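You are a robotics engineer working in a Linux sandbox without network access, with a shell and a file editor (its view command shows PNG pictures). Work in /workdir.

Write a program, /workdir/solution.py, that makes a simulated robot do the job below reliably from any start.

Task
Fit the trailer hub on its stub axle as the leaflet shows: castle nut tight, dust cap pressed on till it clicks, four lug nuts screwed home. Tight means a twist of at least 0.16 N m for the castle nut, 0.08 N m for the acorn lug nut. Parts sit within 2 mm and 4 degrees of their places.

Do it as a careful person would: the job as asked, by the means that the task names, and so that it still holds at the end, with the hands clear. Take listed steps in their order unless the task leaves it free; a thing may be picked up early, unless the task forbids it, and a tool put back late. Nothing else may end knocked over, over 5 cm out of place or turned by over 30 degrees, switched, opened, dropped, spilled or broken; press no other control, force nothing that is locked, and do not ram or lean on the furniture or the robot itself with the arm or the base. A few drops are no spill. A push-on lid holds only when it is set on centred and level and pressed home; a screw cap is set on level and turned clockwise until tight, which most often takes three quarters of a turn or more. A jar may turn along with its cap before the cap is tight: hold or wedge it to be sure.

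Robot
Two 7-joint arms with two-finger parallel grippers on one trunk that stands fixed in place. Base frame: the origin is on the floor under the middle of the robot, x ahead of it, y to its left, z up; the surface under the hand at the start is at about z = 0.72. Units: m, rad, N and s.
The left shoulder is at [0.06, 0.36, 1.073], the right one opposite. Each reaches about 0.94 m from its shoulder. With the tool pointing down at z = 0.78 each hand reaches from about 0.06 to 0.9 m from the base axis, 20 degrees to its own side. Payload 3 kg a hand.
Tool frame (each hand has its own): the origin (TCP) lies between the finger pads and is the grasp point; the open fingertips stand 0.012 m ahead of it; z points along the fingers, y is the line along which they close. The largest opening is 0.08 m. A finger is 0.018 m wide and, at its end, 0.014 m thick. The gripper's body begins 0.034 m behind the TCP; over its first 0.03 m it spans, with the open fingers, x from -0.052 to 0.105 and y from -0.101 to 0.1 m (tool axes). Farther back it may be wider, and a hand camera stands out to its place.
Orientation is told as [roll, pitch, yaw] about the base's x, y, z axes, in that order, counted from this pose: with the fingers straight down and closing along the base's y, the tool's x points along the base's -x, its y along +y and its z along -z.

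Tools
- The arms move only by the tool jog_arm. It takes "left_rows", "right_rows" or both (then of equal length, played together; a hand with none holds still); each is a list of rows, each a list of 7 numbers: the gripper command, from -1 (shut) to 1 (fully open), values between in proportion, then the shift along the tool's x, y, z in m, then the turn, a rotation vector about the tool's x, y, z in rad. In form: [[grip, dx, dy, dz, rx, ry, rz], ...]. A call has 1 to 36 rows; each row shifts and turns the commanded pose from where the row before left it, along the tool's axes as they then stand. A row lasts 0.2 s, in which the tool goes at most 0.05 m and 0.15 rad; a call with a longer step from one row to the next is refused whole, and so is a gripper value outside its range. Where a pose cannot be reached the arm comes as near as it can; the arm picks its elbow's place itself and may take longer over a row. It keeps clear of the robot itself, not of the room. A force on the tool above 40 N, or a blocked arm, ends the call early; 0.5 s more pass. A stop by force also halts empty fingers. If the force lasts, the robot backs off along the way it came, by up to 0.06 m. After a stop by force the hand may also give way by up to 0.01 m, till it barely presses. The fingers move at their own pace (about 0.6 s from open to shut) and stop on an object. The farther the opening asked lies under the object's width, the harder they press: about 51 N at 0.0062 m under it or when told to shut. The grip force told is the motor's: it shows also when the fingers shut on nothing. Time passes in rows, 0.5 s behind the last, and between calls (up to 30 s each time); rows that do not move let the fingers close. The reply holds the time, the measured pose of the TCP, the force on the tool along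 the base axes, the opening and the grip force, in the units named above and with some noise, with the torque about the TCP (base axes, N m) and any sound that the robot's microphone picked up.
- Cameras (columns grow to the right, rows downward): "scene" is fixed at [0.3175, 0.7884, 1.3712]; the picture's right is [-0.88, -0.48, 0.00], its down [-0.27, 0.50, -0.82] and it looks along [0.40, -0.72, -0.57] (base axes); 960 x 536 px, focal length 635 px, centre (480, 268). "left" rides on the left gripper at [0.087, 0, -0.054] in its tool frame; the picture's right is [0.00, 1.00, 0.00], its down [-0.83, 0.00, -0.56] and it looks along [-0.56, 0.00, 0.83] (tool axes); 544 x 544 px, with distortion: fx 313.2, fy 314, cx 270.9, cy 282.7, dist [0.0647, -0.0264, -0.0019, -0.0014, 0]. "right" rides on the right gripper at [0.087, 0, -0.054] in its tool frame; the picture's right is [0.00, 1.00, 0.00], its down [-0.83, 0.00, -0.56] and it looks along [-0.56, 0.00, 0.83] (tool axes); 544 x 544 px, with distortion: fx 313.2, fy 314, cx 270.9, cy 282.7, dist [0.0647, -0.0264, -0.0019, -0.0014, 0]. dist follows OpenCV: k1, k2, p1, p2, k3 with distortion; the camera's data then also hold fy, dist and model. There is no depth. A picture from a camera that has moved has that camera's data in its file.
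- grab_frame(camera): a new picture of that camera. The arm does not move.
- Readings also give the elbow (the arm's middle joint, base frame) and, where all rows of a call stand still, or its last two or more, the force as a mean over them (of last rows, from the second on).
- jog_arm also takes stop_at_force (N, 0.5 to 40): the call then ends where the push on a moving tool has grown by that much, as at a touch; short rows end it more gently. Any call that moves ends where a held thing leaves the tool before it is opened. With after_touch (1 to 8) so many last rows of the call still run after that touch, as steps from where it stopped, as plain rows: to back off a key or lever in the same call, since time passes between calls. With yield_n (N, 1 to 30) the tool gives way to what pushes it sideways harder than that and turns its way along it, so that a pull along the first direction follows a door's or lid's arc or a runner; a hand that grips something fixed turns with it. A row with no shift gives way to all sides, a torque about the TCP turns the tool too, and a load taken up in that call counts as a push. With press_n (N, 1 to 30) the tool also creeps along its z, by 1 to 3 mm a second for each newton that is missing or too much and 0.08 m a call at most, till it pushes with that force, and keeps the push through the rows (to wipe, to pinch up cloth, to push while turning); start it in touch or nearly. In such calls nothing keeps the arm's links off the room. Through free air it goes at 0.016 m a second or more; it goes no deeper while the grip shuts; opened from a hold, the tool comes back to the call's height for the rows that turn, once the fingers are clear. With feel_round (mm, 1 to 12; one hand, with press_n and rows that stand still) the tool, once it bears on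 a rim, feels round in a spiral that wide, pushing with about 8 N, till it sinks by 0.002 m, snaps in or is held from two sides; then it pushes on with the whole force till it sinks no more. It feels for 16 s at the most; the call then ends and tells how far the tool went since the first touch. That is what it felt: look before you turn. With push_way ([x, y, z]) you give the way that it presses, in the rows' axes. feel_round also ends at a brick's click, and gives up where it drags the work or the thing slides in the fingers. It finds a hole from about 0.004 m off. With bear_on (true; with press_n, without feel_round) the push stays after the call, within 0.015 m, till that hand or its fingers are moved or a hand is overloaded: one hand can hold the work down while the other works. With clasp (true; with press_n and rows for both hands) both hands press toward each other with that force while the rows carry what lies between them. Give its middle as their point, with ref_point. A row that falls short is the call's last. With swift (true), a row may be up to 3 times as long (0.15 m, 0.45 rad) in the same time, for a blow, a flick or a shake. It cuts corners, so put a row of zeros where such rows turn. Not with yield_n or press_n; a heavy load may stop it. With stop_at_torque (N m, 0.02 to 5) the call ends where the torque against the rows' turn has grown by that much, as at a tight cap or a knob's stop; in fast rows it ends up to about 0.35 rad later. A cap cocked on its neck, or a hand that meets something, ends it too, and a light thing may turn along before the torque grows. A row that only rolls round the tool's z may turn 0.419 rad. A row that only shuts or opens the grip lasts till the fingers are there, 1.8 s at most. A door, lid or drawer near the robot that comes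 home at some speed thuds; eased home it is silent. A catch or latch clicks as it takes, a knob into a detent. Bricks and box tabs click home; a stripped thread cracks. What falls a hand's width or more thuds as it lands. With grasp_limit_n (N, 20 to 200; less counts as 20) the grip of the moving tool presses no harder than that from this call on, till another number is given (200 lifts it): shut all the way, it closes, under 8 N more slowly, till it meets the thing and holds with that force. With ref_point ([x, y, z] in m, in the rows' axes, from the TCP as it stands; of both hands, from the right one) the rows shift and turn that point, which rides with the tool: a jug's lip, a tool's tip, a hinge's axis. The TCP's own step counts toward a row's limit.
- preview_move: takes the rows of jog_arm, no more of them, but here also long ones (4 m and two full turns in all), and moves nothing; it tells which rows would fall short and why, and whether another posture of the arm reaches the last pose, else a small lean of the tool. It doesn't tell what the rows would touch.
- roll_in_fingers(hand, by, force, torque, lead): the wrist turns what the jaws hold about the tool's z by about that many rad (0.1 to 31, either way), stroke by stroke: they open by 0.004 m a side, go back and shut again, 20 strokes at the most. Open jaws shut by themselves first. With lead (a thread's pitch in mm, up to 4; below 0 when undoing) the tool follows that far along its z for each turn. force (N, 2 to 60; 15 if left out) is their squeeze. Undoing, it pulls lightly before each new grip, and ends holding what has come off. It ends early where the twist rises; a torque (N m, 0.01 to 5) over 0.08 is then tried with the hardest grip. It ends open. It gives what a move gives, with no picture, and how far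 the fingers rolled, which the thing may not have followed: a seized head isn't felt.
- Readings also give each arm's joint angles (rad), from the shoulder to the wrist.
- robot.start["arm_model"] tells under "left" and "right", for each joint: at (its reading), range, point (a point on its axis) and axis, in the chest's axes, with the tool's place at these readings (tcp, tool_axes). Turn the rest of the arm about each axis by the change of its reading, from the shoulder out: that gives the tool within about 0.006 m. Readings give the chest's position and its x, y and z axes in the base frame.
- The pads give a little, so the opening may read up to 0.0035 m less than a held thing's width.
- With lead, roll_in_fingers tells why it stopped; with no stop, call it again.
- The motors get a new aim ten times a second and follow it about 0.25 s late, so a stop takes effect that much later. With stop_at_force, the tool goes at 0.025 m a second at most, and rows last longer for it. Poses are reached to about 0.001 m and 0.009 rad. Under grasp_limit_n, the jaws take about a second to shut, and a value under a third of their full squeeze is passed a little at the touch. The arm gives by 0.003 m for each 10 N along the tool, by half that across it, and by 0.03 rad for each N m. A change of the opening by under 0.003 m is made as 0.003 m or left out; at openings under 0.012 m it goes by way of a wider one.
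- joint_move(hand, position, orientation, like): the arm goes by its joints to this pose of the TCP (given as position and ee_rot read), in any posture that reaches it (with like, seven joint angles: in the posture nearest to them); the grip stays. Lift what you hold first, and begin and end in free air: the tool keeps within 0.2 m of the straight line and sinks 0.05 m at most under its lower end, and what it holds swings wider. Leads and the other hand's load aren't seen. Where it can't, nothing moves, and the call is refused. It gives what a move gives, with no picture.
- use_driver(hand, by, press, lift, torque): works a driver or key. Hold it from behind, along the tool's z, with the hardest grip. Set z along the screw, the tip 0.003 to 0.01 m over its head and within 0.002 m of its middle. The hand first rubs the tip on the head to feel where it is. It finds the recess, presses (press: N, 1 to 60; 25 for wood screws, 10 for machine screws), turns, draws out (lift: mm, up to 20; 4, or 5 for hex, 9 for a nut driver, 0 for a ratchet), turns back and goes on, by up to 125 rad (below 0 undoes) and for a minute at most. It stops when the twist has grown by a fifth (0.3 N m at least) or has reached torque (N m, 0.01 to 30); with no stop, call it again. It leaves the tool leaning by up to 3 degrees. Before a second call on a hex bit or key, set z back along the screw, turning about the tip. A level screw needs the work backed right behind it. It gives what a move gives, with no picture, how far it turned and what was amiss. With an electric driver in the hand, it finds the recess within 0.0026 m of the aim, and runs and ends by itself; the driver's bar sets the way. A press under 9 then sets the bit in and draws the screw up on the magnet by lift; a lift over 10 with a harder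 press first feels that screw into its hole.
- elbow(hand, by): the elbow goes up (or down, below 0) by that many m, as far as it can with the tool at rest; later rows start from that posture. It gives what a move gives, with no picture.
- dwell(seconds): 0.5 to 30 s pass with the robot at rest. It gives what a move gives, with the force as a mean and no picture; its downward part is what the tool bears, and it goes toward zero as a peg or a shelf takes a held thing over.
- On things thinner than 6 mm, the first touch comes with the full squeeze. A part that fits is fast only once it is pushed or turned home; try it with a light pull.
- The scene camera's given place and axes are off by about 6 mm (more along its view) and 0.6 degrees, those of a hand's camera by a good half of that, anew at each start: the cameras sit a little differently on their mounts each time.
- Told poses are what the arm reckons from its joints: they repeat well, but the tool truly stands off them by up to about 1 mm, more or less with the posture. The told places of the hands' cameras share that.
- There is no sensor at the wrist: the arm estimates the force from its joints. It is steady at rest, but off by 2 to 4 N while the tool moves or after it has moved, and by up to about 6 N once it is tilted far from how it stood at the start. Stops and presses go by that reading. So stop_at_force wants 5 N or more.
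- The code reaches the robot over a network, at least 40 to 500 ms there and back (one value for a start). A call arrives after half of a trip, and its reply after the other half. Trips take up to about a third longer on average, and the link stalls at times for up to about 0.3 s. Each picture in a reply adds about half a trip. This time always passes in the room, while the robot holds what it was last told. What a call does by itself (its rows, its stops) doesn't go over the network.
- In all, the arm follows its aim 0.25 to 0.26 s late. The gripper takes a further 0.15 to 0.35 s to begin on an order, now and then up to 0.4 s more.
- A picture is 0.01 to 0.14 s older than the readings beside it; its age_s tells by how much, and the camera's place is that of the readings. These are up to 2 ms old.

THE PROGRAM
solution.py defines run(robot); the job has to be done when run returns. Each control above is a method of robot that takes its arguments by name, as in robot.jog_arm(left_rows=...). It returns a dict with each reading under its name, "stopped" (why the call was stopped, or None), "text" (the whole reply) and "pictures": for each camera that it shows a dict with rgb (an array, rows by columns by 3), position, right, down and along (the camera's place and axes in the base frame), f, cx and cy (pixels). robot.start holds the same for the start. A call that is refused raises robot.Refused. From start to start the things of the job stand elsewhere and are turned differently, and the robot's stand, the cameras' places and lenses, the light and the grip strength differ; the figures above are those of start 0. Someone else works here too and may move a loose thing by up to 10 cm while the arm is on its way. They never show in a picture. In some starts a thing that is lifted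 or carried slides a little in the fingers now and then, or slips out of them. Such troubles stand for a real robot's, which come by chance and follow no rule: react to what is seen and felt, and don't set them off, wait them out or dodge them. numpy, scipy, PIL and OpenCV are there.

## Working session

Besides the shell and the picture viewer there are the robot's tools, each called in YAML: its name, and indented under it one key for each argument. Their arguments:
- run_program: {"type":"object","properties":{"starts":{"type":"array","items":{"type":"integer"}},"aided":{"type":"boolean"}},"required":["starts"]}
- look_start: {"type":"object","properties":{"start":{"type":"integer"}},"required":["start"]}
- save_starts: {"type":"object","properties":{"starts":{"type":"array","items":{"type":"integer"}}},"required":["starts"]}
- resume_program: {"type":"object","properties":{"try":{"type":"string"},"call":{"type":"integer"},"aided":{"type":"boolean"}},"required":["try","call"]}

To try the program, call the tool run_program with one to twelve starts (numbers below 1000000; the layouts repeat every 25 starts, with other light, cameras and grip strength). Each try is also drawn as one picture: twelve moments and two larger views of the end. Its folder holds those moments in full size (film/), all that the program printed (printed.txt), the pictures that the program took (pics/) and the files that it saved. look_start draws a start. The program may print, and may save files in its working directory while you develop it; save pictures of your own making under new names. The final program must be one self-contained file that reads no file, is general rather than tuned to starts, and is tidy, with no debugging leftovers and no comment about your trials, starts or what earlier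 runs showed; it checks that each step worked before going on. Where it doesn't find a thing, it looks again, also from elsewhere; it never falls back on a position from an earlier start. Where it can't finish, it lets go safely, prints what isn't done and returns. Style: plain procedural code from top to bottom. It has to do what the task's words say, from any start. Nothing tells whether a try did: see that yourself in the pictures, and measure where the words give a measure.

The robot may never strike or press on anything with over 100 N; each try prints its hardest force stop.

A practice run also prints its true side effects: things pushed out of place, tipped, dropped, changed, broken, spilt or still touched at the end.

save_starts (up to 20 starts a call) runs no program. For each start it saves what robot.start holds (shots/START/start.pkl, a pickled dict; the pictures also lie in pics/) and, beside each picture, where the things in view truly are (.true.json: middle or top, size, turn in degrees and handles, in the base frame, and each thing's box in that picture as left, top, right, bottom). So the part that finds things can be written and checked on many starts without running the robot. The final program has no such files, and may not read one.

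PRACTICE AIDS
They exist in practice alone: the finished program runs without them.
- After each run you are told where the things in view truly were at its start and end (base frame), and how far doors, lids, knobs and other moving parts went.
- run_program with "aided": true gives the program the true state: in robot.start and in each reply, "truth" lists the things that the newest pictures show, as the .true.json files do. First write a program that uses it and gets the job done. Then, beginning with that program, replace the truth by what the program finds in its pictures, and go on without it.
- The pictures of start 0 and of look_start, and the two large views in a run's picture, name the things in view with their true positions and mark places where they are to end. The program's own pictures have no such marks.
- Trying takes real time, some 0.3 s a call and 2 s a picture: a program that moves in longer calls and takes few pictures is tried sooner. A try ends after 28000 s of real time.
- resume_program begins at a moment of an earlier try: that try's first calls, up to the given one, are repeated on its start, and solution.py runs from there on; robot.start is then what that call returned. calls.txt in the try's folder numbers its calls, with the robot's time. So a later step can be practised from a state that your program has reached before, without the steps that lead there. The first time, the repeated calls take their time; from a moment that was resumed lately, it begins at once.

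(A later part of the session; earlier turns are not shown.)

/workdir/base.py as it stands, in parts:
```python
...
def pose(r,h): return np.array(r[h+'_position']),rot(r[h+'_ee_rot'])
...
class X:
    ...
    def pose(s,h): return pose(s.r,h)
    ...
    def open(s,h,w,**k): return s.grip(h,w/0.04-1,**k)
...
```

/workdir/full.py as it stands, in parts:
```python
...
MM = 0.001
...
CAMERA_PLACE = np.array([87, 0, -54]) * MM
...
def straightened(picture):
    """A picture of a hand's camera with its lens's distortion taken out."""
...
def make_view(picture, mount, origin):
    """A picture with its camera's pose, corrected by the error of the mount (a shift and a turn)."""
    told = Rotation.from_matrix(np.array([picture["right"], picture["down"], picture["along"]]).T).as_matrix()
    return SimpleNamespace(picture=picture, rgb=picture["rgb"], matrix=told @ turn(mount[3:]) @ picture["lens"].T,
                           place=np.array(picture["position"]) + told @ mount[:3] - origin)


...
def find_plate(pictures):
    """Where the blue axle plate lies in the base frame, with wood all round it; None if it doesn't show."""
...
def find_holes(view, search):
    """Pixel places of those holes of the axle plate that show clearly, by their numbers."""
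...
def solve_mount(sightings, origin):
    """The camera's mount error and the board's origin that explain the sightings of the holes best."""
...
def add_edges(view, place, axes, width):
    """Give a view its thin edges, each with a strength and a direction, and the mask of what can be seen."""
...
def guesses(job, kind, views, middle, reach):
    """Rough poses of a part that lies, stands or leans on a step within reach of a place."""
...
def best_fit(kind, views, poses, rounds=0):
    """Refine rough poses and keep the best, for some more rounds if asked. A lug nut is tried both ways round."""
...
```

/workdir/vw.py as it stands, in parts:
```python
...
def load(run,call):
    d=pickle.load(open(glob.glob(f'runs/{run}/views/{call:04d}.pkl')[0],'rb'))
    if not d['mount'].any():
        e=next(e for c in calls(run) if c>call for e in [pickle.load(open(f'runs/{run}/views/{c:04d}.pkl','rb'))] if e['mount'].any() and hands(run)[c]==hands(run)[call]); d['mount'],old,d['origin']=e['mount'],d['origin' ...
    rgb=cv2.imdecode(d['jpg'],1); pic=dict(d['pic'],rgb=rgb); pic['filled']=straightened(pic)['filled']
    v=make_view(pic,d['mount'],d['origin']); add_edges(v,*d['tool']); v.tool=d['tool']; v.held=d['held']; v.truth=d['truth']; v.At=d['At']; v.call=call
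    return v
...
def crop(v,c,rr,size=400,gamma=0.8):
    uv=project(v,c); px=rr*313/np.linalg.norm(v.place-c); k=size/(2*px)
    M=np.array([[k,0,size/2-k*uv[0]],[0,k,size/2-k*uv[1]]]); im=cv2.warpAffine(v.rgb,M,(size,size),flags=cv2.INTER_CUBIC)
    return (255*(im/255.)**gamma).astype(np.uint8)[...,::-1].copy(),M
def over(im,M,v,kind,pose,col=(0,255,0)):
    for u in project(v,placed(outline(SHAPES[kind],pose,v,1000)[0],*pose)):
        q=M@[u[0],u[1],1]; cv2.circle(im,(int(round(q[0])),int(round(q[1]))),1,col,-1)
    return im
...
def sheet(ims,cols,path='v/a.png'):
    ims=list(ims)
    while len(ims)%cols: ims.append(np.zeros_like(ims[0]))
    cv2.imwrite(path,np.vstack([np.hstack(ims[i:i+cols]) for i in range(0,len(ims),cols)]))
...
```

```bash
cd /workdir && python seq.py 417 880 1226
```

```text
 880:1538sL(752,52,172) pj 883:1540sL(797,179,170) pj 886:1542sL(762,120,171) jMpj 891:1556sR(474,-176,216) pj 894:1560sR(646,-320,214) pj 897:1562sR(773,-289,215) pj 900:1565sR(734,-69,215) jMpj 905:1574sL(638,3,172) pj 908:1577sL(737,174,171) pj 911:1578sL(576,171,216) pj 914:1582sL(537,-49,217) pj 917:1584sL(514,172,217) pj 920:1587sL(553,392,216) pj 923:1589sL(557,610,217) pj 926:1593sL(518,389,216) pj 929:1595sL(727,385,217) pj 932:1598sL(765,606,217) pj 935:1600sL(775,415,215) pj 938:1604sL(737,195,216) pj 941:1626sL(533,474,125) pj 944:1629sL(555,595,125) pj 947:1632sL(678,595,101) pj 950:1635sL(697,621,217) pj 953:1638sL(473,621,216) pj 956:1641sL(512,400,216) pj 959:1643sL(576,511,262) jMpj 964:1654sR(500,-179,214) pj 967:1658sR(672,-324,214) pj 970:1660sR(827,-372,170) pj 973:1664sR(876,-193,258) jMpj 978:1676sL(637,3,172) pj 981:1679sL(736,173,171) pj 984:1681sL(549,203,216) pj 987:1684sL(510,-17,217) pj 990:1686sL(509,170,217) pj 993:1689sL(549,390,217) pj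 996:1692sL(577,623,217) pj 999:1695sL(538,402,216) pj 1002:1697sL(718,362,217) pj 1005:1700sL(757,584,216) pj 1008:1702sL(772,421,216) pj 1011:1705sL(734,201,218) pj 1014:1733sL(941,433,170) pj 1017:1738sL(798,425,145) pj 1020:1740sL(800,314,179) pj 1023:1746sL(939,428,261) pj 1026:1751sL(727,415,171) pj 1029:1754sL(826,245,172) pj 1032:1756sL(739,349,171) pj 1035:1764sL(812,358,122) pj 1038:1768sL(906,280,147) pj 1041:1769sL(872,323,148) pj 1044:1771sL(883,324,247) pj 1047:1775sL(690,376,172) pj 1050:1778sL(669,187,270) pj 1053:1782sL(806,444,173) pj 1056:1797sL(621,57,114) pj 1059:1802sL(706,138,165) pj 1062:1806sL(577,174,139) pj 1065:1808sL(559,182,216) pj 1068:1810sL(546,5,172) pj 1071:1812sL(682,120,261) pj 1074:1817sL(598,302,172) jMpj 1079:1833sR(497,-152,215) pj 1082:1837sR(669,-296,214) pj 1085:1839sR(831,-357,169) pj 1088:1842sR(880,-177,258) jMpj 1093:1853sL(631,18,172) pj 1096:1856sL(730,189,172) pj 1099:1858sL(571,166,217) pj 1102:1861sL(782,89,216) pj 1105:1864sL(786,336,217) pj 1108:1868sL(576,415,216) pj 1111:1870sL(552,632,215) pj 1114:1874sL(514,412,217) pj 1117:1876sL(720,368,216) pj 1120:1879sL(759,588,216) pj 1123:1882sL(770,359,217) pj 1126:1885sL(769,171,218) pj 1129:1911sL(699,194,147) pj 1132:1916sL(653,334,105) pj 1135:1919sL(775,358,128) pj 1138:1922sL(768,385,216) pj 1141:1925sL(557,308,216) pj 1144:1928sL(622,132,217) pj 1147:1929sL(685,241,261) jMpj 1152:1948sR(606,59,112) pj 1155:1951sR(690,-11,113) pj 1158:1955sR(756,96,154) jMpj 1163:1969sL(547,83,216) pj 1166:1973sL(737,158,248) pj 1169:1976sL(594,254,172) pj 1172:1980sL(595,-86,172) jMpj 1177:1997sR(491,-162,214) pj 1180:2001sR(663,-307,214) pj 1183:2003sR(765,-268,214) pj 1186:2006sR(726,-47,215) jMpj 1191:2017sL(640,14,173) pj 1194:2019sL(738,186,171) pj 1197:2022sL(578,198,216) pj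 1200:2026sL(541,-22,216) pj 1203:2028sL(526,199,217) pj 1206:2031sL(566,418,217) pj 1209:2033sL(542,633,217) pj 1212:2036sL(503,412,217) pj 1215:2039sL(728,393,218) pj 1218:2043sL(768,611,218) pj 1221:2045sL(798,419,217) pj 1224:2049sL(759,201,217) jM
```

```bash
cd /workdir && python seq.py 417 560 880; cat src/g_find.py; grep -n "def look_at" -A42 src/*.py | cut -d- -f3- 
```

```text
Mpj 563:908sL(550,78,132) pj 566:911sL(644,157,132) pj 569:914sL(738,76,107) pj 572:918sL(654,77,158) jjjpj 578:929sL(652,276,84) jjjjjjjjppjjMpj 594:948sL(684,281,204) pj 597:951sL(608,204,177) pj 600:954sL(654,73,202) pjjjjjjjjjjjjjjjjjjjjjjjjjjpj 630:1084sL(644,234,204) pj 633:1087sL(709,322,177) pj 636:1090sL(835,241,236) pjjjjjjjpj 647:1109sL(660,261,204) pj 650:1113sL(816,276,237) pj 653:1115sL(740,208,231) jMpj 658:1128sR(764,-122,103) pj 661:1134sR(883,-126,152) pj 664:1139sR(806,-240,128) pj 667:1142sR(784,-170,67) jjjpjjjjjMpj 680:1168sL(662,-63,106) pj 683:1171sL(716,32,106) pj 686:1175sL(780,-59,156) pj 689:1177sL(773,-57,261) pj 692:1180sL(789,130,171) pj 695:1183sL(605,62,172) pj 698:1186sL(570,-130,172) jMpj 703:1202sR(665,-214,118) pj 706:1206sR(761,-294,117) pj 709:1209sR(855,-214,92) pj 712:1214sR(734,-272,128) jjjpjjjjjMpj 725:1239sL(608,-126,106) pj 728:1242sL(692,-56,105) pj 731:1246sL(721,-160,155) jMpj 736:1257sR(631,-161,129) pj 739:1261sR(726,-242,128) pj 742:1264sR(820,-161,104) pj 745:1269sR(665,-235,107) jjjpjjjjjMpj 758:1292sL(603,-144,108) pj 761:1295sL(656,-49,107) pj 764:1299sL(721,-139,157) pj 767:1301sL(734,-139,156) jjjpj 773:1312sL(653,274,84) jjjjjjjjjppjjMpj 790:1332sL(685,281,204) pj 793:1334sL(610,203,177) pj 796:1337sL(654,72,202) pjjjjjjjjjjjjjjjjjjjjjjjjjjjjjjpj 830:1473sL(644,234,204) pj 833:1476sL(708,322,178) pj 836:1479sL(834,241,237) pjjjjjjjpj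 847:1498sL(660,261,204) pj 850:1502sL(815,276,237) pj 853:1504sL(739,208,232) pj 856:1509sL(816,223,214) pj 859:1512sL(692,10,213) pj 862:1514sL(754,77,172) pj 865:1516sL(750,168,214) pj 868:1522sL(764,108,187) pj 871:1528sL(941,44,215) pj 874:1530sL(945,43,264) pj 877:1535sL(825,264,213) pj 880:1538sL(752,52,172) 


# ---------------------------------------------------------------- recognising the parts

def spun(axes, span, step):
    return [turn(UP * angle * DEG) @ axes for angle in range(0, span, step)]


def tilted(angles, step=30):
    return [axes for angle in angles for axes in spun(turn([angle * DEG, 0, 0]), 360, step)]


UPRIGHT, UPSIDE_DOWN, ON_ITS_SIDE = np.eye(3), turn([np.pi, 0, 0]), turn([np.pi / 2, 0, 0])
RESTS = {"seal": [UPRIGHT], "washer": [UPRIGHT], "hub": spun(UPRIGHT, 90, 10),
         "inner bearing": [UPRIGHT, UPSIDE_DOWN], "outer bearing": [UPRIGHT, UPSIDE_DOWN],
         "dust cap": [UPRIGHT, UPSIDE_DOWN],
         "castle nut": spun(UPRIGHT, 60, 20) + spun(UPSIDE_DOWN, 60, 20),
         "lug nut": spun(ON_ITS_SIDE, 180, 15) + spun(UPRIGHT, 60, 30)}
# How a part may lie besides, once it has fallen.
TUMBLED = {"seal": tilted((12, 24, 36, 50)), "washer": tilted((12, 24, 36, 50, 65)),
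           "inner bearing": tilted((14, 28, 152, 166)), "outer bearing": tilted((14, 28, 152, 166)),
           "castle nut": tilted((90,), 20), "dust cap": tilted((90,), 15),
           "hub": tilted((48, 121), 15) + spun(UPSIDE_DOWN, 90, 10)}


def ground(points):
    """Height of the table, board, rail or plate under the points. Points that only graze a side count as beside it."""
    height = np.full(points.shape[:-1], FIXTURE[0, 5])
    for solid in FIXTURE[1:4]:
        height[np.all(np.abs(points[..., :2] - solid[:2]) < solid[2:4] - 3 * MM, -1)] = solid[5]
    return height


def resting(points, places, axes):
    """The places at those heights at which a thing with these points, turned so, touches the ground."""
    points = placed(points, places, axes)
    return places + UP * (ground(points) - points[..., 2]).max(-1)[..., None]


def showing(views, place, count=4):
    """The nearest views that have a place in them. Those in which it is covered come last."""
    found = []
    for view in views:
        column, row = np.int32(project(view, place))
        if 20 < column < view.open.shape[1] - 20 and 20 < row < view.open.shape[0] - 20:
            found.append((np.linalg.norm(view.place - place) + (not view.open[row, column]), view))
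    return [view for _, view in sorted(found, key=lambda pair: pair[0])[:count]]


def ranked(shape, views, choices):
    """For each choice of places and axes its best pose with a rough score; best first."""
    found = []
    for places, axes in choices:
        edges, whole = support(shape, (places.mean(0), axes), views, 2, places, axes, 130)
        scores = edges / np.sqrt(whole + 300)
        found.append((scores.max(), (places[scores.argmax()], axes)))
    return sorted(found, key=lambda guess: -guess[0])


def grid_round(middle, reach, heights=(0,)):
    ticks = np.arange(-reach, reach + MM, 3 * MM)
    return middle + np.stack(np.meshgrid(ticks, ticks, heights), -1).reshape(-1, 3)


def guesses(job, kind, views, middle, reach):
    """Rough poses of a part that lies, stands or leans on a step within reach of a place."""
    shape, places = SHAPES[kind], grid_round(middle, reach)
    compass = np.array([heading(angle * DEG) for angle in range(0, 360, 45)])
    drops = -ground(places[:, None] + shape.radius * compass) @ compass @ compass.T
    steps = [(places[(drops.argmax(1) == number) & (drops.max(1) > MM)], way) for number, way in enumerate(compass)]
    choices = []
    for rest in RESTS[kind] + (TUMBLED.get(kind, []) if job.setbacks else []):
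        choices += [(places, rest)] + [(some, turn(np.cross(UP, downhill) * angle * DEG) @ rest)
                                       for some, downhill in steps if len(some) for angle in (18, 36)]
    return ranked(shape, views, [(resting(shape.shell, some, axes), axes) for some, axes in choices])


def bore_darkness(pose, views):
    """Positive where the open end of a lug nut shows as dark as it should, negative where it shows bright."""
    mouth = placed(block((-3.5, 3.5), (-3.5, 3.5), (-14, -14), 2), *pose)
    total = 0.0
    for view in showing(views, mouth.mean(0)):
        facing = unit(pose[0] - view.place) @ pose[1][:, 2] - 0.15
        total += max(facing, 0) * max(0.45 - sample(view, view.light, mouth[None]).mean() / 100, -0.45)
    return total


def best_fit(kind, views, poses, rounds=0):
    """Refine rough poses and keep the best, for some more rounds if asked. A lug nut is tried both ways round."""
    def merit(fit):
        if kind == "lug nut":
            return fit.score + 500 * bore_darkness(fit.pose, views)
        return fit.score * (1 + 0.1 * fit.pose[1][2, 2])

    fits = [refine(SHAPES[kind], pose, views, 1.5 * MM, 6 * DEG) for pose in poses]
    for _ in range(rounds):
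        fits += [refine(SHAPES[kind], fit.pose, views, 1.5 * MM, 8 * DEG) for fit in sorted(fits, key=merit)[-2:]]
    if kind == "lug nut":
        place, axes = max(fits, key=lambda fit: fit.score).pose
        fits.append(refine(SHAPES[kind], (place - 2 * MM * axes[:, 2], axes @ UPSIDE_DOWN), views, MM, 4 * DEG))
    return max(fits, key=merit)


def is_plain(views, place):
    """Whether the views show nothing but bare wood, table or straight edges within 4 cm of a place."""
    for view in views:
        column, row = np.int32(project(view, place))
        half = int(40 * MM * view.picture["f"] / np.linalg.norm(view.place - place))
        window = np.s_[max(row - half, 0):row + half, max(column - half, 0):column + half]
        strong = view.direction[window][view.strength[window] * view.open[window] > 0.6]
        if len(strong) - abs(np.exp(2j * np.float32(strong)).sum()) > half:
            return False
    return True


def scan(job, kind, views, tiles, count):
    """The best fits of a kind of part on the tiles, which are 6 cm wide."""
    found = []
    for tile in tiles:
        near = showing(views, tile)
        if not is_plain(near, tile):
            found.append(guesses(job, kind, near, tile, 30 * MM)[:2])
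    fits = []
    for pair in sorted(found, key=lambda pair: -pair[0][0]):
        poses = [pose for _, pose in pair]
        if len(fits) < count and all(np.linalg.norm(poses[0][0] - fit.pose[0]) > 12 * MM for fit in fits):
            fits.append(best_fit(kind, showing(views, poses[0][0]), poses, 1))
    return sorted(fits, key=lambda fit: -fit.score)


def fit_askew(kind, views, places, angles):
    """The best fit of a ring that hangs askew, by about one of the angles, with its middle at one of the places."""
    rough = ranked(SHAPES[kind], views, [(places, axes) for axes in tilted(angles)])
    return best_fit(kind, views, [pose for _, pose in rough[:4]], 1)


def fit_upright(kind, views, place, heights):
    """The best fit of a part that stands upright over a place, at one of the heights."""
    spins = spun(UPRIGHT, 90, 5) if "hub" in kind else spun(UPRIGHT, 60, 10) if "nut" in kind else [UPRIGHT]
    places = place * [1, 1, 0] + heights[:, None] * UP
    choices = [(group, axes) for group in np.array_split(places, len(places) // 8 + 1) for axes in spins]
    fits = [refine(SHAPES[kind], pose, views, np.array([0.5, 0.5, 1.5]) * MM, np.array([1.5, 1.5, 4]) * DEG)
            for _, pose in ranked(SHAPES[kind], views, choices)[:4]]
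    return max(fits, key=lambda fit: fit.score)
src/d_camera.py:45:def look_at(job, arm, target, distance, count, earlier=(), subject=None):
    """Pictures of a place from sides that differ as much as the arm and the things around allow."""
    park(job, other_arm(job, arm))
    yaws, pitches, ranges = (grid.ravel() for grid in np.meshgrid(
        np.arange(-180, 180, 20) * DEG, np.array([-30, -15, 0, 15]) * DEG, distance * np.array([1, 1.25, 1.6])))
    axes = attitude(yaws, pitches)
    sights = axes @ CAMERA_AXIS
    places = target - axes @ CAMERA_PLACE - ranges[:, None] * sights
    cost = 0.3 * strain(arm, places, axes) + 1.2 * (ranges / distance - 1)
    body = np.concatenate([HAND_POINTS, finger_points(FULL_OPENING)])
    cost[clearance(placed(body, places, axes), solids_of(job)) < 15 * MM] = np.inf
    rays = target - sights[:, None] * np.arange(25, 160, 8)[:, None] * MM
    cost += np.clip(1 - clearance(rays, solids_of(job, subject)) / (10 * MM), 0, 1)
    views = []
    while len(views) < count and np.isfinite(cost).any():
        others = np.array([unit(target - view.place) for view in [*earlier, *views]]).reshape(-1, 3)
        apart = np.arccos(np.clip(sights @ others.T, -1, 1)).min(1, initial=45 * DEG)
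        swing = np.abs(lean_and_yaw(arm, places, axes)[1] - lean_and_yaw(arm, *arm.aim)[1])
        best = np.argmin(cost + 0.12 * swing - 1.6 * apart + 0.3 * np.abs(sights[:, 2] + 0.85))
        cost[best] = np.inf
        arm.opening = FULL_OPENING
        if travel(job, arm, (places[best], axes[best])):
            views.append(snap(arm))
    return views


def find_plate(pictures):
    """Where the blue axle plate lies in the base frame, with wood all round it; None if it doesn't show."""
    corner, size, cell = np.array([0.35, -0.6, BOARD_HEIGHT + 10 * MM]), (200, 300), 4 * MM
    plate, wood = np.zeros(size), np.zeros(size)
    for picture in pictures:
        view = make_view(picture, np.zeros(6), np.zeros(3))
        red, _, blue = np.moveaxis(flat_map(view, corner, size, cell), -1, 0)
        plate += blue > 1.25 * red + 5
        wood += red > 1.15 * blue + 5
    plate, wood = (votes / np.maximum(plate + wood, 1) for votes in (plate, wood))
    inside = cv2.blur(plate, (43, 35))
    around = (cv2.blur(wood, (55, 47)) * 55 * 47 - cv2.blur(wood, (43, 35)) * 43 * 35) / (55 * 47 - 43 * 35)
    row, column = np.unravel_index(np.argmax(inside * around), size)
    if inside[row, column] * around[row, column] < 0.4:
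        return None
    return corner + [row * cell, column * cell, -10 * MM]


src/k_lugs.py:42:def look_at_stud(job):
    """The angle of the stud that is nearest to the work angle, and the height of a nut on it, if there is one."""
    hub = next(thing for thing in job.fitted if thing.kind == "hub")
    views = []
    for _ in range(3):
        views += look_at(job, job.left, STUD_CIRCLE * heading(WORK_ANGLE) + 70 * MM * UP, 0.16, 3, views, hub)
        follow_board(job, views)
        fit = fit_upright("capped hub", views, np.zeros(3), np.array([PARTS["hub"].seat]))
        if fit.share > 0.17:
            break
    else:
        return None, None
    angle = WORK_ANGLE + wrapped(np.arctan2(fit.pose[1][1, 0], fit.pose[1][0, 0]), 90 * DEG)
    stud = fit.pose[0] + STUD_CIRCLE * heading(angle)
    hub.solids = make_thing("hub", (hub.pose[0], turn(UP * (angle - 45 * DEG)))).solids
    hub.solids[3::2, 4:] = 12 * MM, 100 * MM
    nut = fit_upright("lug nut", views, stud, np.arange(76, 97, 2) * MM)
    return angle, nut.pose[0][2] if nut.share > 0.17 else None


def turn_hub(job, arm, angle, has_nut):
    """Take the stud that stands at an angle between the fingers and lead it round to the work angle."""
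    height, width = 78 * MM, 26 * MM if has_nut else 15 * MM
    swing = np.clip(WORK_ANGLE - angle, -30 * DEG, 30 * DEG)
    if not reach_stud(job, arm, at_stud(angle, height, swing), width + 12 * MM):
        return
    set_fingers(arm, width)
    # A nut has more play between the fingers, so it is led a little beyond.
    sweep = WORK_ANGLE - angle + has_nut * np.clip(WORK_ANGLE - angle, -1.5 * DEG, 1.5 * DEG)
    shares = np.linspace(0, 1, int(abs(sweep) / (5 * DEG)) + 2)[1:]
    follow(arm, [at_stud(angle + share * sweep, height, swing * (1 - share)) for share in shares])
    set_fingers(arm, 0, grasp_limit_n=20)
    leave_stud(arm)


def set_nut_on_stud(job, arm, angle):
    """Lower the held nut onto the stud and give it a first turn."""
    stud, rim, yaw = STUD_CIRCLE * heading(angle), STUD_TOP + SHAPES["lug nut"].foot, angle - np.pi
    if not bring_over(job, arm, stud + (rim + 10 * MM) * UP, yaw, 8 * MM):
        return False
    if not lower_onto(arm, rim - 2 * MM, rim, rim - 14 * MM, LUG_TAPS @ turn(UP * yaw).T):
        return False
    middle, pitch = arm.aim[0] + arm.aim[1] @ arm.held.pose[0], upright_pitch(arm.held.pose[1][:, 2])
```

```bash
cd /workdir && python seq.py 417 show 667 680 683 686 689 698 859 891 897 900 905 914
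```

```text
(no output)
```

View /workdir/v/a.png

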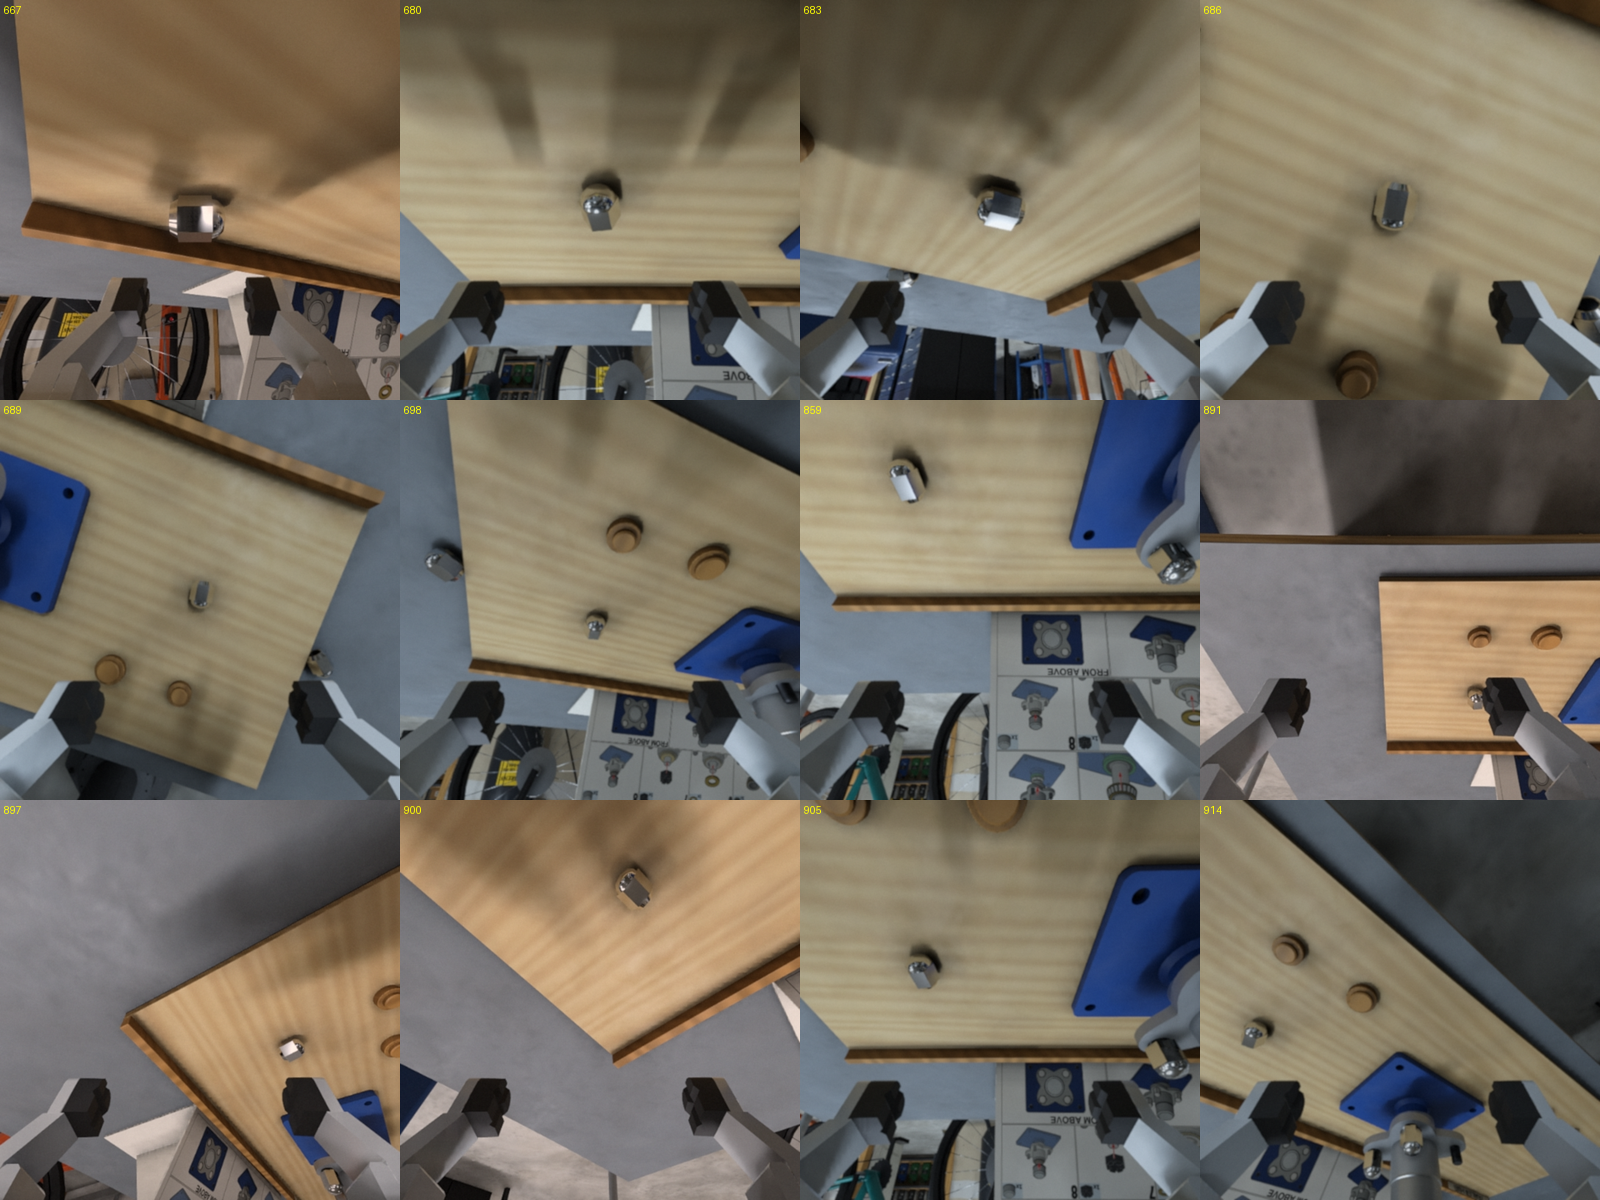

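```bash
cd /workdir && cat src/f_fit.py; sed -n 1,44p src/d_camera.py; sed -n '88,162p' src/d_camera.py; grep -n "lug nut" -B1 -A3 src/e_shapes.py
```

```text
# ---------------------------------------------------------------- fitting shapes to pictures

BLURS = (0.8, 1.7, 3.4)
CHANCE_SHARE = 0.1


def add_edges(view, place, axes, width):
    """Give a view its thin edges, each with a strength and a direction, and the mask of what can be seen."""
    brightness = float(np.median(view.rgb[136:408, 136:408].max(2)))
    image = np.sqrt((cv2.GaussianBlur(view.rgb.astype(np.float32), (0, 0), 0.9) + 8) / (brightness + 8))
    view.light = np.uint8(np.minimum(100 * image.max(2) ** 2, 255))
    slope_x, slope_y = (cv2.Sobel(image, cv2.CV_32F, *order, scale=1 / 8) for order in ((1, 0), (0, 1)))
    xx, yy, xy = ((a * b).mean(2) for a, b in ((slope_x, slope_x), (slope_y, slope_y), (slope_x, slope_y)))
    direction, slope = 0.5 * np.arctan2(2 * xy, xx - yy), np.sqrt(np.hypot(xx - yy, 2 * xy))
    rows, columns = np.indices(slope.shape, dtype=np.float32)
    sides = [cv2.remap(slope, columns + way * np.cos(direction), rows + way * np.sin(direction),
                       cv2.INTER_LINEAR, borderMode=cv2.BORDER_REPLICATE) for way in (-1, 1)]
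    view.direction = np.float16(direction)
    view.strength = np.float16((slope >= np.maximum(*sides)) * slope ** 2 / (slope ** 2 + 0.014 ** 2))
    view.open = cv2.erode(view.picture["filled"], np.ones((9, 9), np.uint8))
    view.open[-20:] = 0
    for points in FINGER_BLOCKS:
        for side in (1, -1):
            hide(view, placed((points + [0, width / 2, 0]) * [1, side, 1], place, axes))


def hide(view, points):
    """Leave out of a view what lies within the outline of the points."""
    cv2.fillConvexPoly(view.open, cv2.convexHull(np.int32(project(view, points).clip(-2000, 2000))), 0)
    view.fields = {}


def edge_field(view, level):
    """The edges, blurred, as harmonics of their direction round 128; a clear straight edge gives about 100."""
    if level not in view.fields:
        strength, direction = np.float32(view.strength) * view.open, np.float32(view.direction)
        field = np.dstack([strength * wave(order * direction) for order in (2, 4) for wave in (np.cos, np.sin)])
        field = cv2.GaussianBlur(field, (0, 0), BLURS[level]) * 251 * BLURS[level]
        view.fields[level] = np.uint8(np.clip(field + 128.5, 0, 255))
    return view.fields[level]


def outline(shape, pose, view, most):
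    """Points of the shape that show as edges in the view, their lengths in pixels and their harmonics."""
    eye = (view.place - pose[0]) @ pose[1]
    facing = shape.normals @ eye > shape.offsets
    chosen = np.flatnonzero(facing.any(0) & (shape.sharp | ~facing.all(0)))
    stride = len(chosen) // most + 1
    chosen = chosen[::stride]
    lifted = shape.points[chosen] + 1.5 * shape.cell * unit(shape.normals[:, chosen].sum(0))
    march = lifted[:, None] + unit(eye - lifted)[:, None] * (shape.radius * np.linspace(0.1, 1.3, 16) ** 2)[:, None]
    cells = np.clip(march / shape.cell + len(shape.voxels) / 2, 0, len(shape.voxels) - 1).astype(int)
    chosen = chosen[~shape.voxels[cells[..., 2], cells[..., 1], cells[..., 0]].any(1)]
    points = shape.points[chosen]
    pixels, ends = project(view, placed(np.array([points, points + shape.steps[chosen]]), *pose))
    step = (ends - pixels).clip(-50, 50)
    across = np.arctan2(step[:, 0], -step[:, 1])
    harmonics = np.stack([wave(order * across) for order in (2, 4) for wave in (np.cos, np.sin)], -1)
    return points, np.float32(stride * np.linalg.norm(step, axis=1)), np.float32(harmonics)


def support(shape, pose, views, level, places, axes, most=1000):
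    """For many poses near one: how many pixels of the shape's outline lie on edges, and how many can be seen.

    Edges that all run one way count for little: they belong to the board or the rail.
    """
    found, whole = np.zeros(len(places)), np.ones(len(places))
    for view in views:
        points, lengths, harmonics = outline(shape, pose, view, most)
        rays = (np.float32(view.matrix.T @ axes) @ np.float32(points.T)
                + np.float32((places - view.place) @ view.matrix)[..., None])
        pixels = [rays[:, 0] / np.maximum(rays[:, 2], 1e-4), rays[:, 1] / np.maximum(rays[:, 2], 1e-4)]
        far = np.linalg.norm(view.place - pose[0]) > 6 * shape.radius + 0.13
        values = cv2.remap(edge_field(view, max(level - far, 0)), *pixels, cv2.INTER_LINEAR, borderValue=[128] * 4)
        on_edges = np.clip(np.einsum("pnk,nk->pn", np.float32(values) - 128, harmonics) / 200, -0.3, 1) * lengths
        found += on_edges.sum(1) - 0.8 * np.linalg.norm(on_edges @ harmonics[:, :2], axis=1)
        whole += cv2.remap(view.open, *pixels, cv2.INTER_NEAREST) @ lengths
    return found, whole


def refine(shape, pose, views, reach, swing, levels=(2, 2, 1, 1, 1, 0, 0, 0, 0), frame=np.eye(3)):
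    """Move a pose onto the edges, by about reach along the frame's axes and about swing round them."""
    spread = np.diag(np.r_[np.broadcast_to(reach, 3), np.broadcast_to(swing, 3)])
    mean, scatter, best = np.zeros(6), np.eye(6), pose

    def poses_of(steps):
        change = steps @ spread
        return pose[0] + change[..., :3] @ frame.T, turn(change[..., 3:] @ frame.T) @ pose[1]

    for level in levels:
        draws = CHANCE.standard_normal((60, 6)) @ np.linalg.cholesky(scatter).T
        steps = mean + np.concatenate([draws, -draws])
        found, whole = support(shape, best, views, level, *poses_of(steps))
        merit = (found - CHANCE_SHARE * whole) / whole.mean() - 0.002 * np.sum(steps ** 2, 1)
        elite = steps[np.argsort(-merit)[:12]]
        scatter = 0.75 * (elite - mean).T @ (elite - mean) / len(elite) + 0.12 * scatter
        mean = elite.mean(0)
        best = poses_of(mean)
    (found,), (whole,) = support(shape, best, views, levels[-1], best[0][None], best[1][None])
    return SimpleNamespace(pose=best, share=found / whole, score=found - CHANCE_SHARE * whole)


# ---------------------------------------------------------------- cameras

def straightened(picture):
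    """A picture of a hand's camera with its lens's distortion taken out."""
    lens = np.array([[picture["f"], 0, picture["cx"]], [0, picture["fy"], picture["cy"]], [0, 0, 1]])
    rgb, bend = np.ascontiguousarray(picture["rgb"]), np.array(picture["dist"], float)
    maps = cv2.initUndistortRectifyMap(lens, bend, None, lens, rgb.shape[1::-1], cv2.CV_32FC1)
    filled = cv2.remap(np.ones(rgb.shape[:2], np.uint8), *maps, cv2.INTER_NEAREST)
    return dict(picture, rgb=cv2.remap(rgb, *maps, cv2.INTER_CUBIC), lens=lens, filled=filled)


def make_view(picture, mount, origin):
    """A picture with its camera's pose, corrected by the error of the mount (a shift and a turn)."""
    told = Rotation.from_matrix(np.array([picture["right"], picture["down"], picture["along"]]).T).as_matrix()
    return SimpleNamespace(picture=picture, rgb=picture["rgb"], matrix=told @ turn(mount[3:]) @ picture["lens"].T,
                           place=np.array(picture["position"]) + told @ mount[:3] - origin)


def project(view, points):
    """Pixel columns and rows of points; those behind the camera land far outside the picture."""
    rays = (points - view.place) @ view.matrix
    return rays[..., :2] / np.maximum(rays[..., 2:], 1e-4)


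def sample(view, image, points):
    """What an image of the view shows at a grid of points."""
    return cv2.remap(image, np.float32(project(view, points)), None, cv2.INTER_LINEAR).astype(np.float32)


def flat_map(view, corner, size, cell):
    """The view laid onto a level plane: rows run along x, columns along y."""
    steps = np.stack(np.meshgrid(np.arange(size[0]), np.arange(size[1]), [0], indexing="ij"), -1)[:, :, 0]
    return sample(view, view.rgb, corner + steps * cell)


def snap(arm):
    picture = straightened(arm.robot.grab_frame(camera=arm.name)["pictures"][arm.name])
    view = make_view(picture, arm.mount, arm.origin)
    add_edges(view, arm.place, arm.axes, arm.width)
    return view



def find_holes(view, search):
    """Pixel places of those holes of the axle plate that show clearly, by their numbers."""
    cell = 0.25 * MM
    half = int(search / cell) + 32
    radius = np.hypot(*np.mgrid[-32:33, -32:33]) * cell
    inner, outer = radius < 4 * MM, (radius > 6 * MM) & (radius < 8 * MM)
    found = {}
    for number, hole in enumerate(PLATE_HOLES):
        corner = hole - [half * cell, half * cell, 0]
        patch = flat_map(view, corner, (2 * half + 1,) * 2, cell)
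        blue = cv2.GaussianBlur(np.maximum(patch[..., 2] - 0.5 * patch[..., 0], 0), (0, 0), 1.5)
        ring = cv2.erode(blue, outer.astype(np.uint8)) - cv2.filter2D(blue, -1, inner / inner.sum())
        row, column = np.unravel_index(ring[32:-32, 32:-32].argmax(), (2 * half - 63,) * 2)
        near = blue[row:row + 65, column:column + 65]
        plate, dark = np.median(near[outer]), np.median(near[inner])
        weight = np.clip((plate - near) / max(plate - dark, 1) * 3 - 1, 0, 1) * (radius < 6.5 * MM)
        size = np.sqrt(weight.sum() / np.pi) * cell
        if ring[row + 32, column + 32] > 8 and dark < 0.6 * plate and 4.2 * MM < size < 5.8 * MM:
            middle = (np.mgrid[:65, :65] * weight).sum((1, 2)) / weight.sum() + [row, column]
            found[number] = project(view, corner + np.append(middle * cell, 0))
    return found


def solve_mount(sightings, origin):
    """The camera's mount error and the board's origin that explain the sightings of the holes best."""
    def misfit(values):
        mount, place = values[:6], np.append(values[6:], BOARD_HEIGHT)
        errors = [project(make_view(picture, mount, place), PLATE_HOLES[list(holes)]) - list(holes.values())
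                  for picture, holes in sightings if holes]
        return np.concatenate([np.concatenate(errors).ravel() / 0.3, mount[:3] / (4 * MM), mount[3:] / (0.4 * DEG)])

    fit = least_squares(misfit, np.r_[np.zeros(6), origin[:2]], loss="soft_l1", f_scale=2, x_scale=MM)
    return fit.x[:6], np.append(fit.x[6:], BOARD_HEIGHT), 0.3 * np.median(np.abs(fit.fun[:-6]))


def calibrate(job, arm):
    """Learn from the holes of the axle plate how the hand's camera sits and where the axle stands.

    Gives the views that it took, or none where it doesn't succeed.
    """
    views = []
    for count, distance in ((6, 0.28), (3, 0.34), (3, 0.25)):
        views += look_at(job, arm, 30 * MM * UP, distance, count, views)
        origin = find_plate([view.picture for view in views])
        if origin is None:
            continue
        set_origin(arm, origin)
        for search in (18 * MM, 3 * MM):
            sightings = [(view.picture, find_holes(make_view(view.picture, arm.mount, arm.origin), search))
                         for view in views]
            seen, error = sum(len(holes) for _, holes in sightings), np.inf
            if seen >= 6:
                arm.mount, origin, error = solve_mount(sightings, arm.origin)
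                set_origin(arm, origin)
        if seen >= 16 and error < 0.5:
            for view in views:
                vars(view).update(vars(make_view(view.picture, arm.mount, arm.origin)))
            return views
    return []


def follow_board(job, views):
    """The board lies loose. Where the plate's holes show that it has crept, its frame goes along."""
    offsets = []
    for view in views:
        for number, pixel in find_holes(view, 6 * MM).items():
            ray = np.linalg.solve(view.matrix.T, [*pixel, 1])
            offsets.append(view.place - PLATE_HOLES[number] - ray * (view.place - PLATE_HOLES[number])[2] / ray[2])
    creep = np.median(offsets, 0) if len(offsets) >= 5 else np.zeros(3)
    if np.linalg.norm(creep) > 0.7 * MM:
        for arm in (job.left, job.right):
            set_origin(arm, arm.origin + creep)
        for view in views:
            view.place = view.place - creep
80-                                  (0, 16.8), (0, 15), (22, 15), (26.5, 10)])]),
81:    "lug nut": make_shape([loft([(6.9, -14), (7.5, -14), (10.5, -9.5), (10.5, -9.5, 6), (10.5, 7.5, 6), (10.4, 7.5),
82-                                 (9.9, 9.5), (8.4, 11.3), (6.1, 12.8), (3.2, 13.7), (0, 14), (0, 6), (6.9, 6)])]),
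83-}
```

```bash
cd /workdir && cat > cl.py <<'E'
# views of a clean run, with the calibration worked out again
import sys,json,pickle,os,functools,cv2,numpy as np
from PIL import Image
import full
from full import *
from seq import table
from vw import crop,over,sheet
np.set_printoptions(precision=2,suppress=True,linewidth=200)
table=functools.cache(table)
def pic(f):
    j=json.load(open(f)); j['rgb']=np.array(Image.open(f[:-4]+'png').convert('RGB')); return straightened(j)
@functools.cache
def calib(run):
    L,P=table(run); out={}
    for name in ('right','left'):
        ps=[pic(f) for c,f in P.items() if name in f][:6] if 0 else [pic(f) for f in [f for c,f in P.items() if name in f][:6]]
        origin=find_plate(ps); mount=np.zeros(6)
        for s in (18*MM,3*MM):
            mount,origin,err=solve_mount([(p,find_holes(make_view(p,mount,origin),s)) for p in ps],origin)
        out[name]=(mount,origin)
    return out
def view(run,call,width=0.08):
    f=table(run)[1][call]; name='left' if 'left' in f else 'right'; mount,origin=calib(run)[name]; p=pic(f)
    v=make_view(p,mount,origin); al=np.array(p['along']); r=np.array(p['right']); dn=np.array(p['down'])
    z=0.8264*al-0.5631*dn; axes=np.array([np.cross(r,z),r,z]).T; place=np.array(p['position'])-origin-axes@CAMERA_PLACE
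    full.add_edges(v,place,axes,width); v.call=call; v.name=name; return v
E
cat > t50.py <<'E'
from cl import *
run='417'; print(calib(run))
job=SimpleNamespace(setbacks=0)
o=calib(run)['left'][1]; place=np.array([0.772,-0.061,0.742])-o
ims=[]
for cs in ([680,683,686],[689,692,695,698],[859,862,905,914],[897,900],[563,566,569],[725,728,731],[758,761,764]):
    vs=[view(run,c) for c in cs]; p=place
    if cs[0] in(563,725,758):
        A=sum(np.eye(3)-np.outer(*[np.array(v.picture['along'])]*2) for v in vs); p=np.linalg.solve(A,sum((np.eye(3)-np.outer(*[np.array(v.picture['along'])]*2))@v.place for v in vs))
    for k in range(3):
        f=best_fit('lug nut',vs,[q for _,q in guesses(job,'lug nut',vs,p,12*MM)[:6]],2); print(cs,f.pose[0]*1e3,f.pose[1][:,2],'%.3f %.0f'%(f.share,f.score))
    if cs[0] in (680,758):
        for v in vs:
            im,M=crop(v,f.pose[0],0.025); ims.append(over(im.copy(),M,v,'lug nut',f.pose))
            e=cv2.warpAffine(np.uint8(np.float32(v.strength)*255),M,(400,400),flags=cv2.INTER_NEAREST); ims.append(np.dstack([e]*3))
sheet(ims,4)
E
export OMP_NUM_THREADS=1 OPENBLAS_NUM_THREADS=1; python t50.py
```

```text
{'right': (array([ 0.  ,  0.  , -0.  ,  0.01,  0.  ,  0.  ]), array([0.77, 0.17, 0.73])), 'left': (array([ 0.  , -0.  ,  0.01,  0.01, -0.  ,  0.  ]), array([0.77, 0.17, 0.73]))}
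[680, 683, 686] [   4.41 -228.91   12.27] [ 0.19 -0.98 -0.  ] 0.087 -24
[680, 683, 686] [   3.78 -228.37   12.81] [ 0.11 -0.99  0.09] 0.096 -7
[680, 683, 686] [   3.62 -227.73   13.09] [ 0.15 -0.99  0.02] 0.095 -10
[689, 692, 695, 698] [   6.56 -231.21   11.96] [-0.98 -0.16  0.09] 0.164 79
[689, 692, 695, 698] [   6.76 -231.39   11.81] [-0.98 -0.18  0.06] 0.167 83
[689, 692, 695, 698] [   6.63 -231.33   11.92] [-0.99 -0.15  0.08] 0.168 85
[859, 862, 905, 914] [   6.95 -230.54   10.84] [-0.99 -0.14  0.  ] 0.203 142
[859, 862, 905, 914] [   6.89 -230.61   10.73] [-0.99 -0.14  0.  ] 0.202 140
[859, 862, 905, 914] [   6.98 -230.57   10.74] [-0.99 -0.14 -0.  ] 0.202 142
[897, 900] [   5.84 -232.04   11.16] [-0.97 -0.23  0.04] 0.190 64
[897, 900] [   5.67 -232.04   11.11] [-0.97 -0.23  0.07] 0.188 63
[897, 900] [   5.81 -231.83   11.15] [-0.97 -0.22  0.05] 0.193 66
[563, 566, 569] [-135.32  -92.5    11.1 ] [-1.    0.01  0.02] 0.199 169
[563, 566, 569] [-135.08  -92.41   11.05] [-1.   -0.01 -0.01] 0.194 169
[563, 566, 569] [-135.01  -92.49   11.03] [-1.   -0.01 -0.01] 0.194 168
[725, 728, 731] [ -54.53 -331.1    10.93] [-0.85  0.53  0.03] 0.217 189
[725, 728, 731] [ -54.5  -331.12   10.85] [-0.84  0.53  0.04] 0.214 184
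[725, 728, 731] [ -54.49 -331.14   10.79] [-0.84  0.54  0.03] 0.218 192
[758, 761, 764] [ -54.06 -312.35   11.99] [-0.98 -0.19  0.01] 0.223 199
[758, 761, 764] [ -54.09 -312.34   11.97] [-0.98 -0.19  0.02] 0.223 198
[758, 761, 764] [ -54.05 -312.3    11.91] [-0.98 -0.19  0.  ] 0.224 204
```

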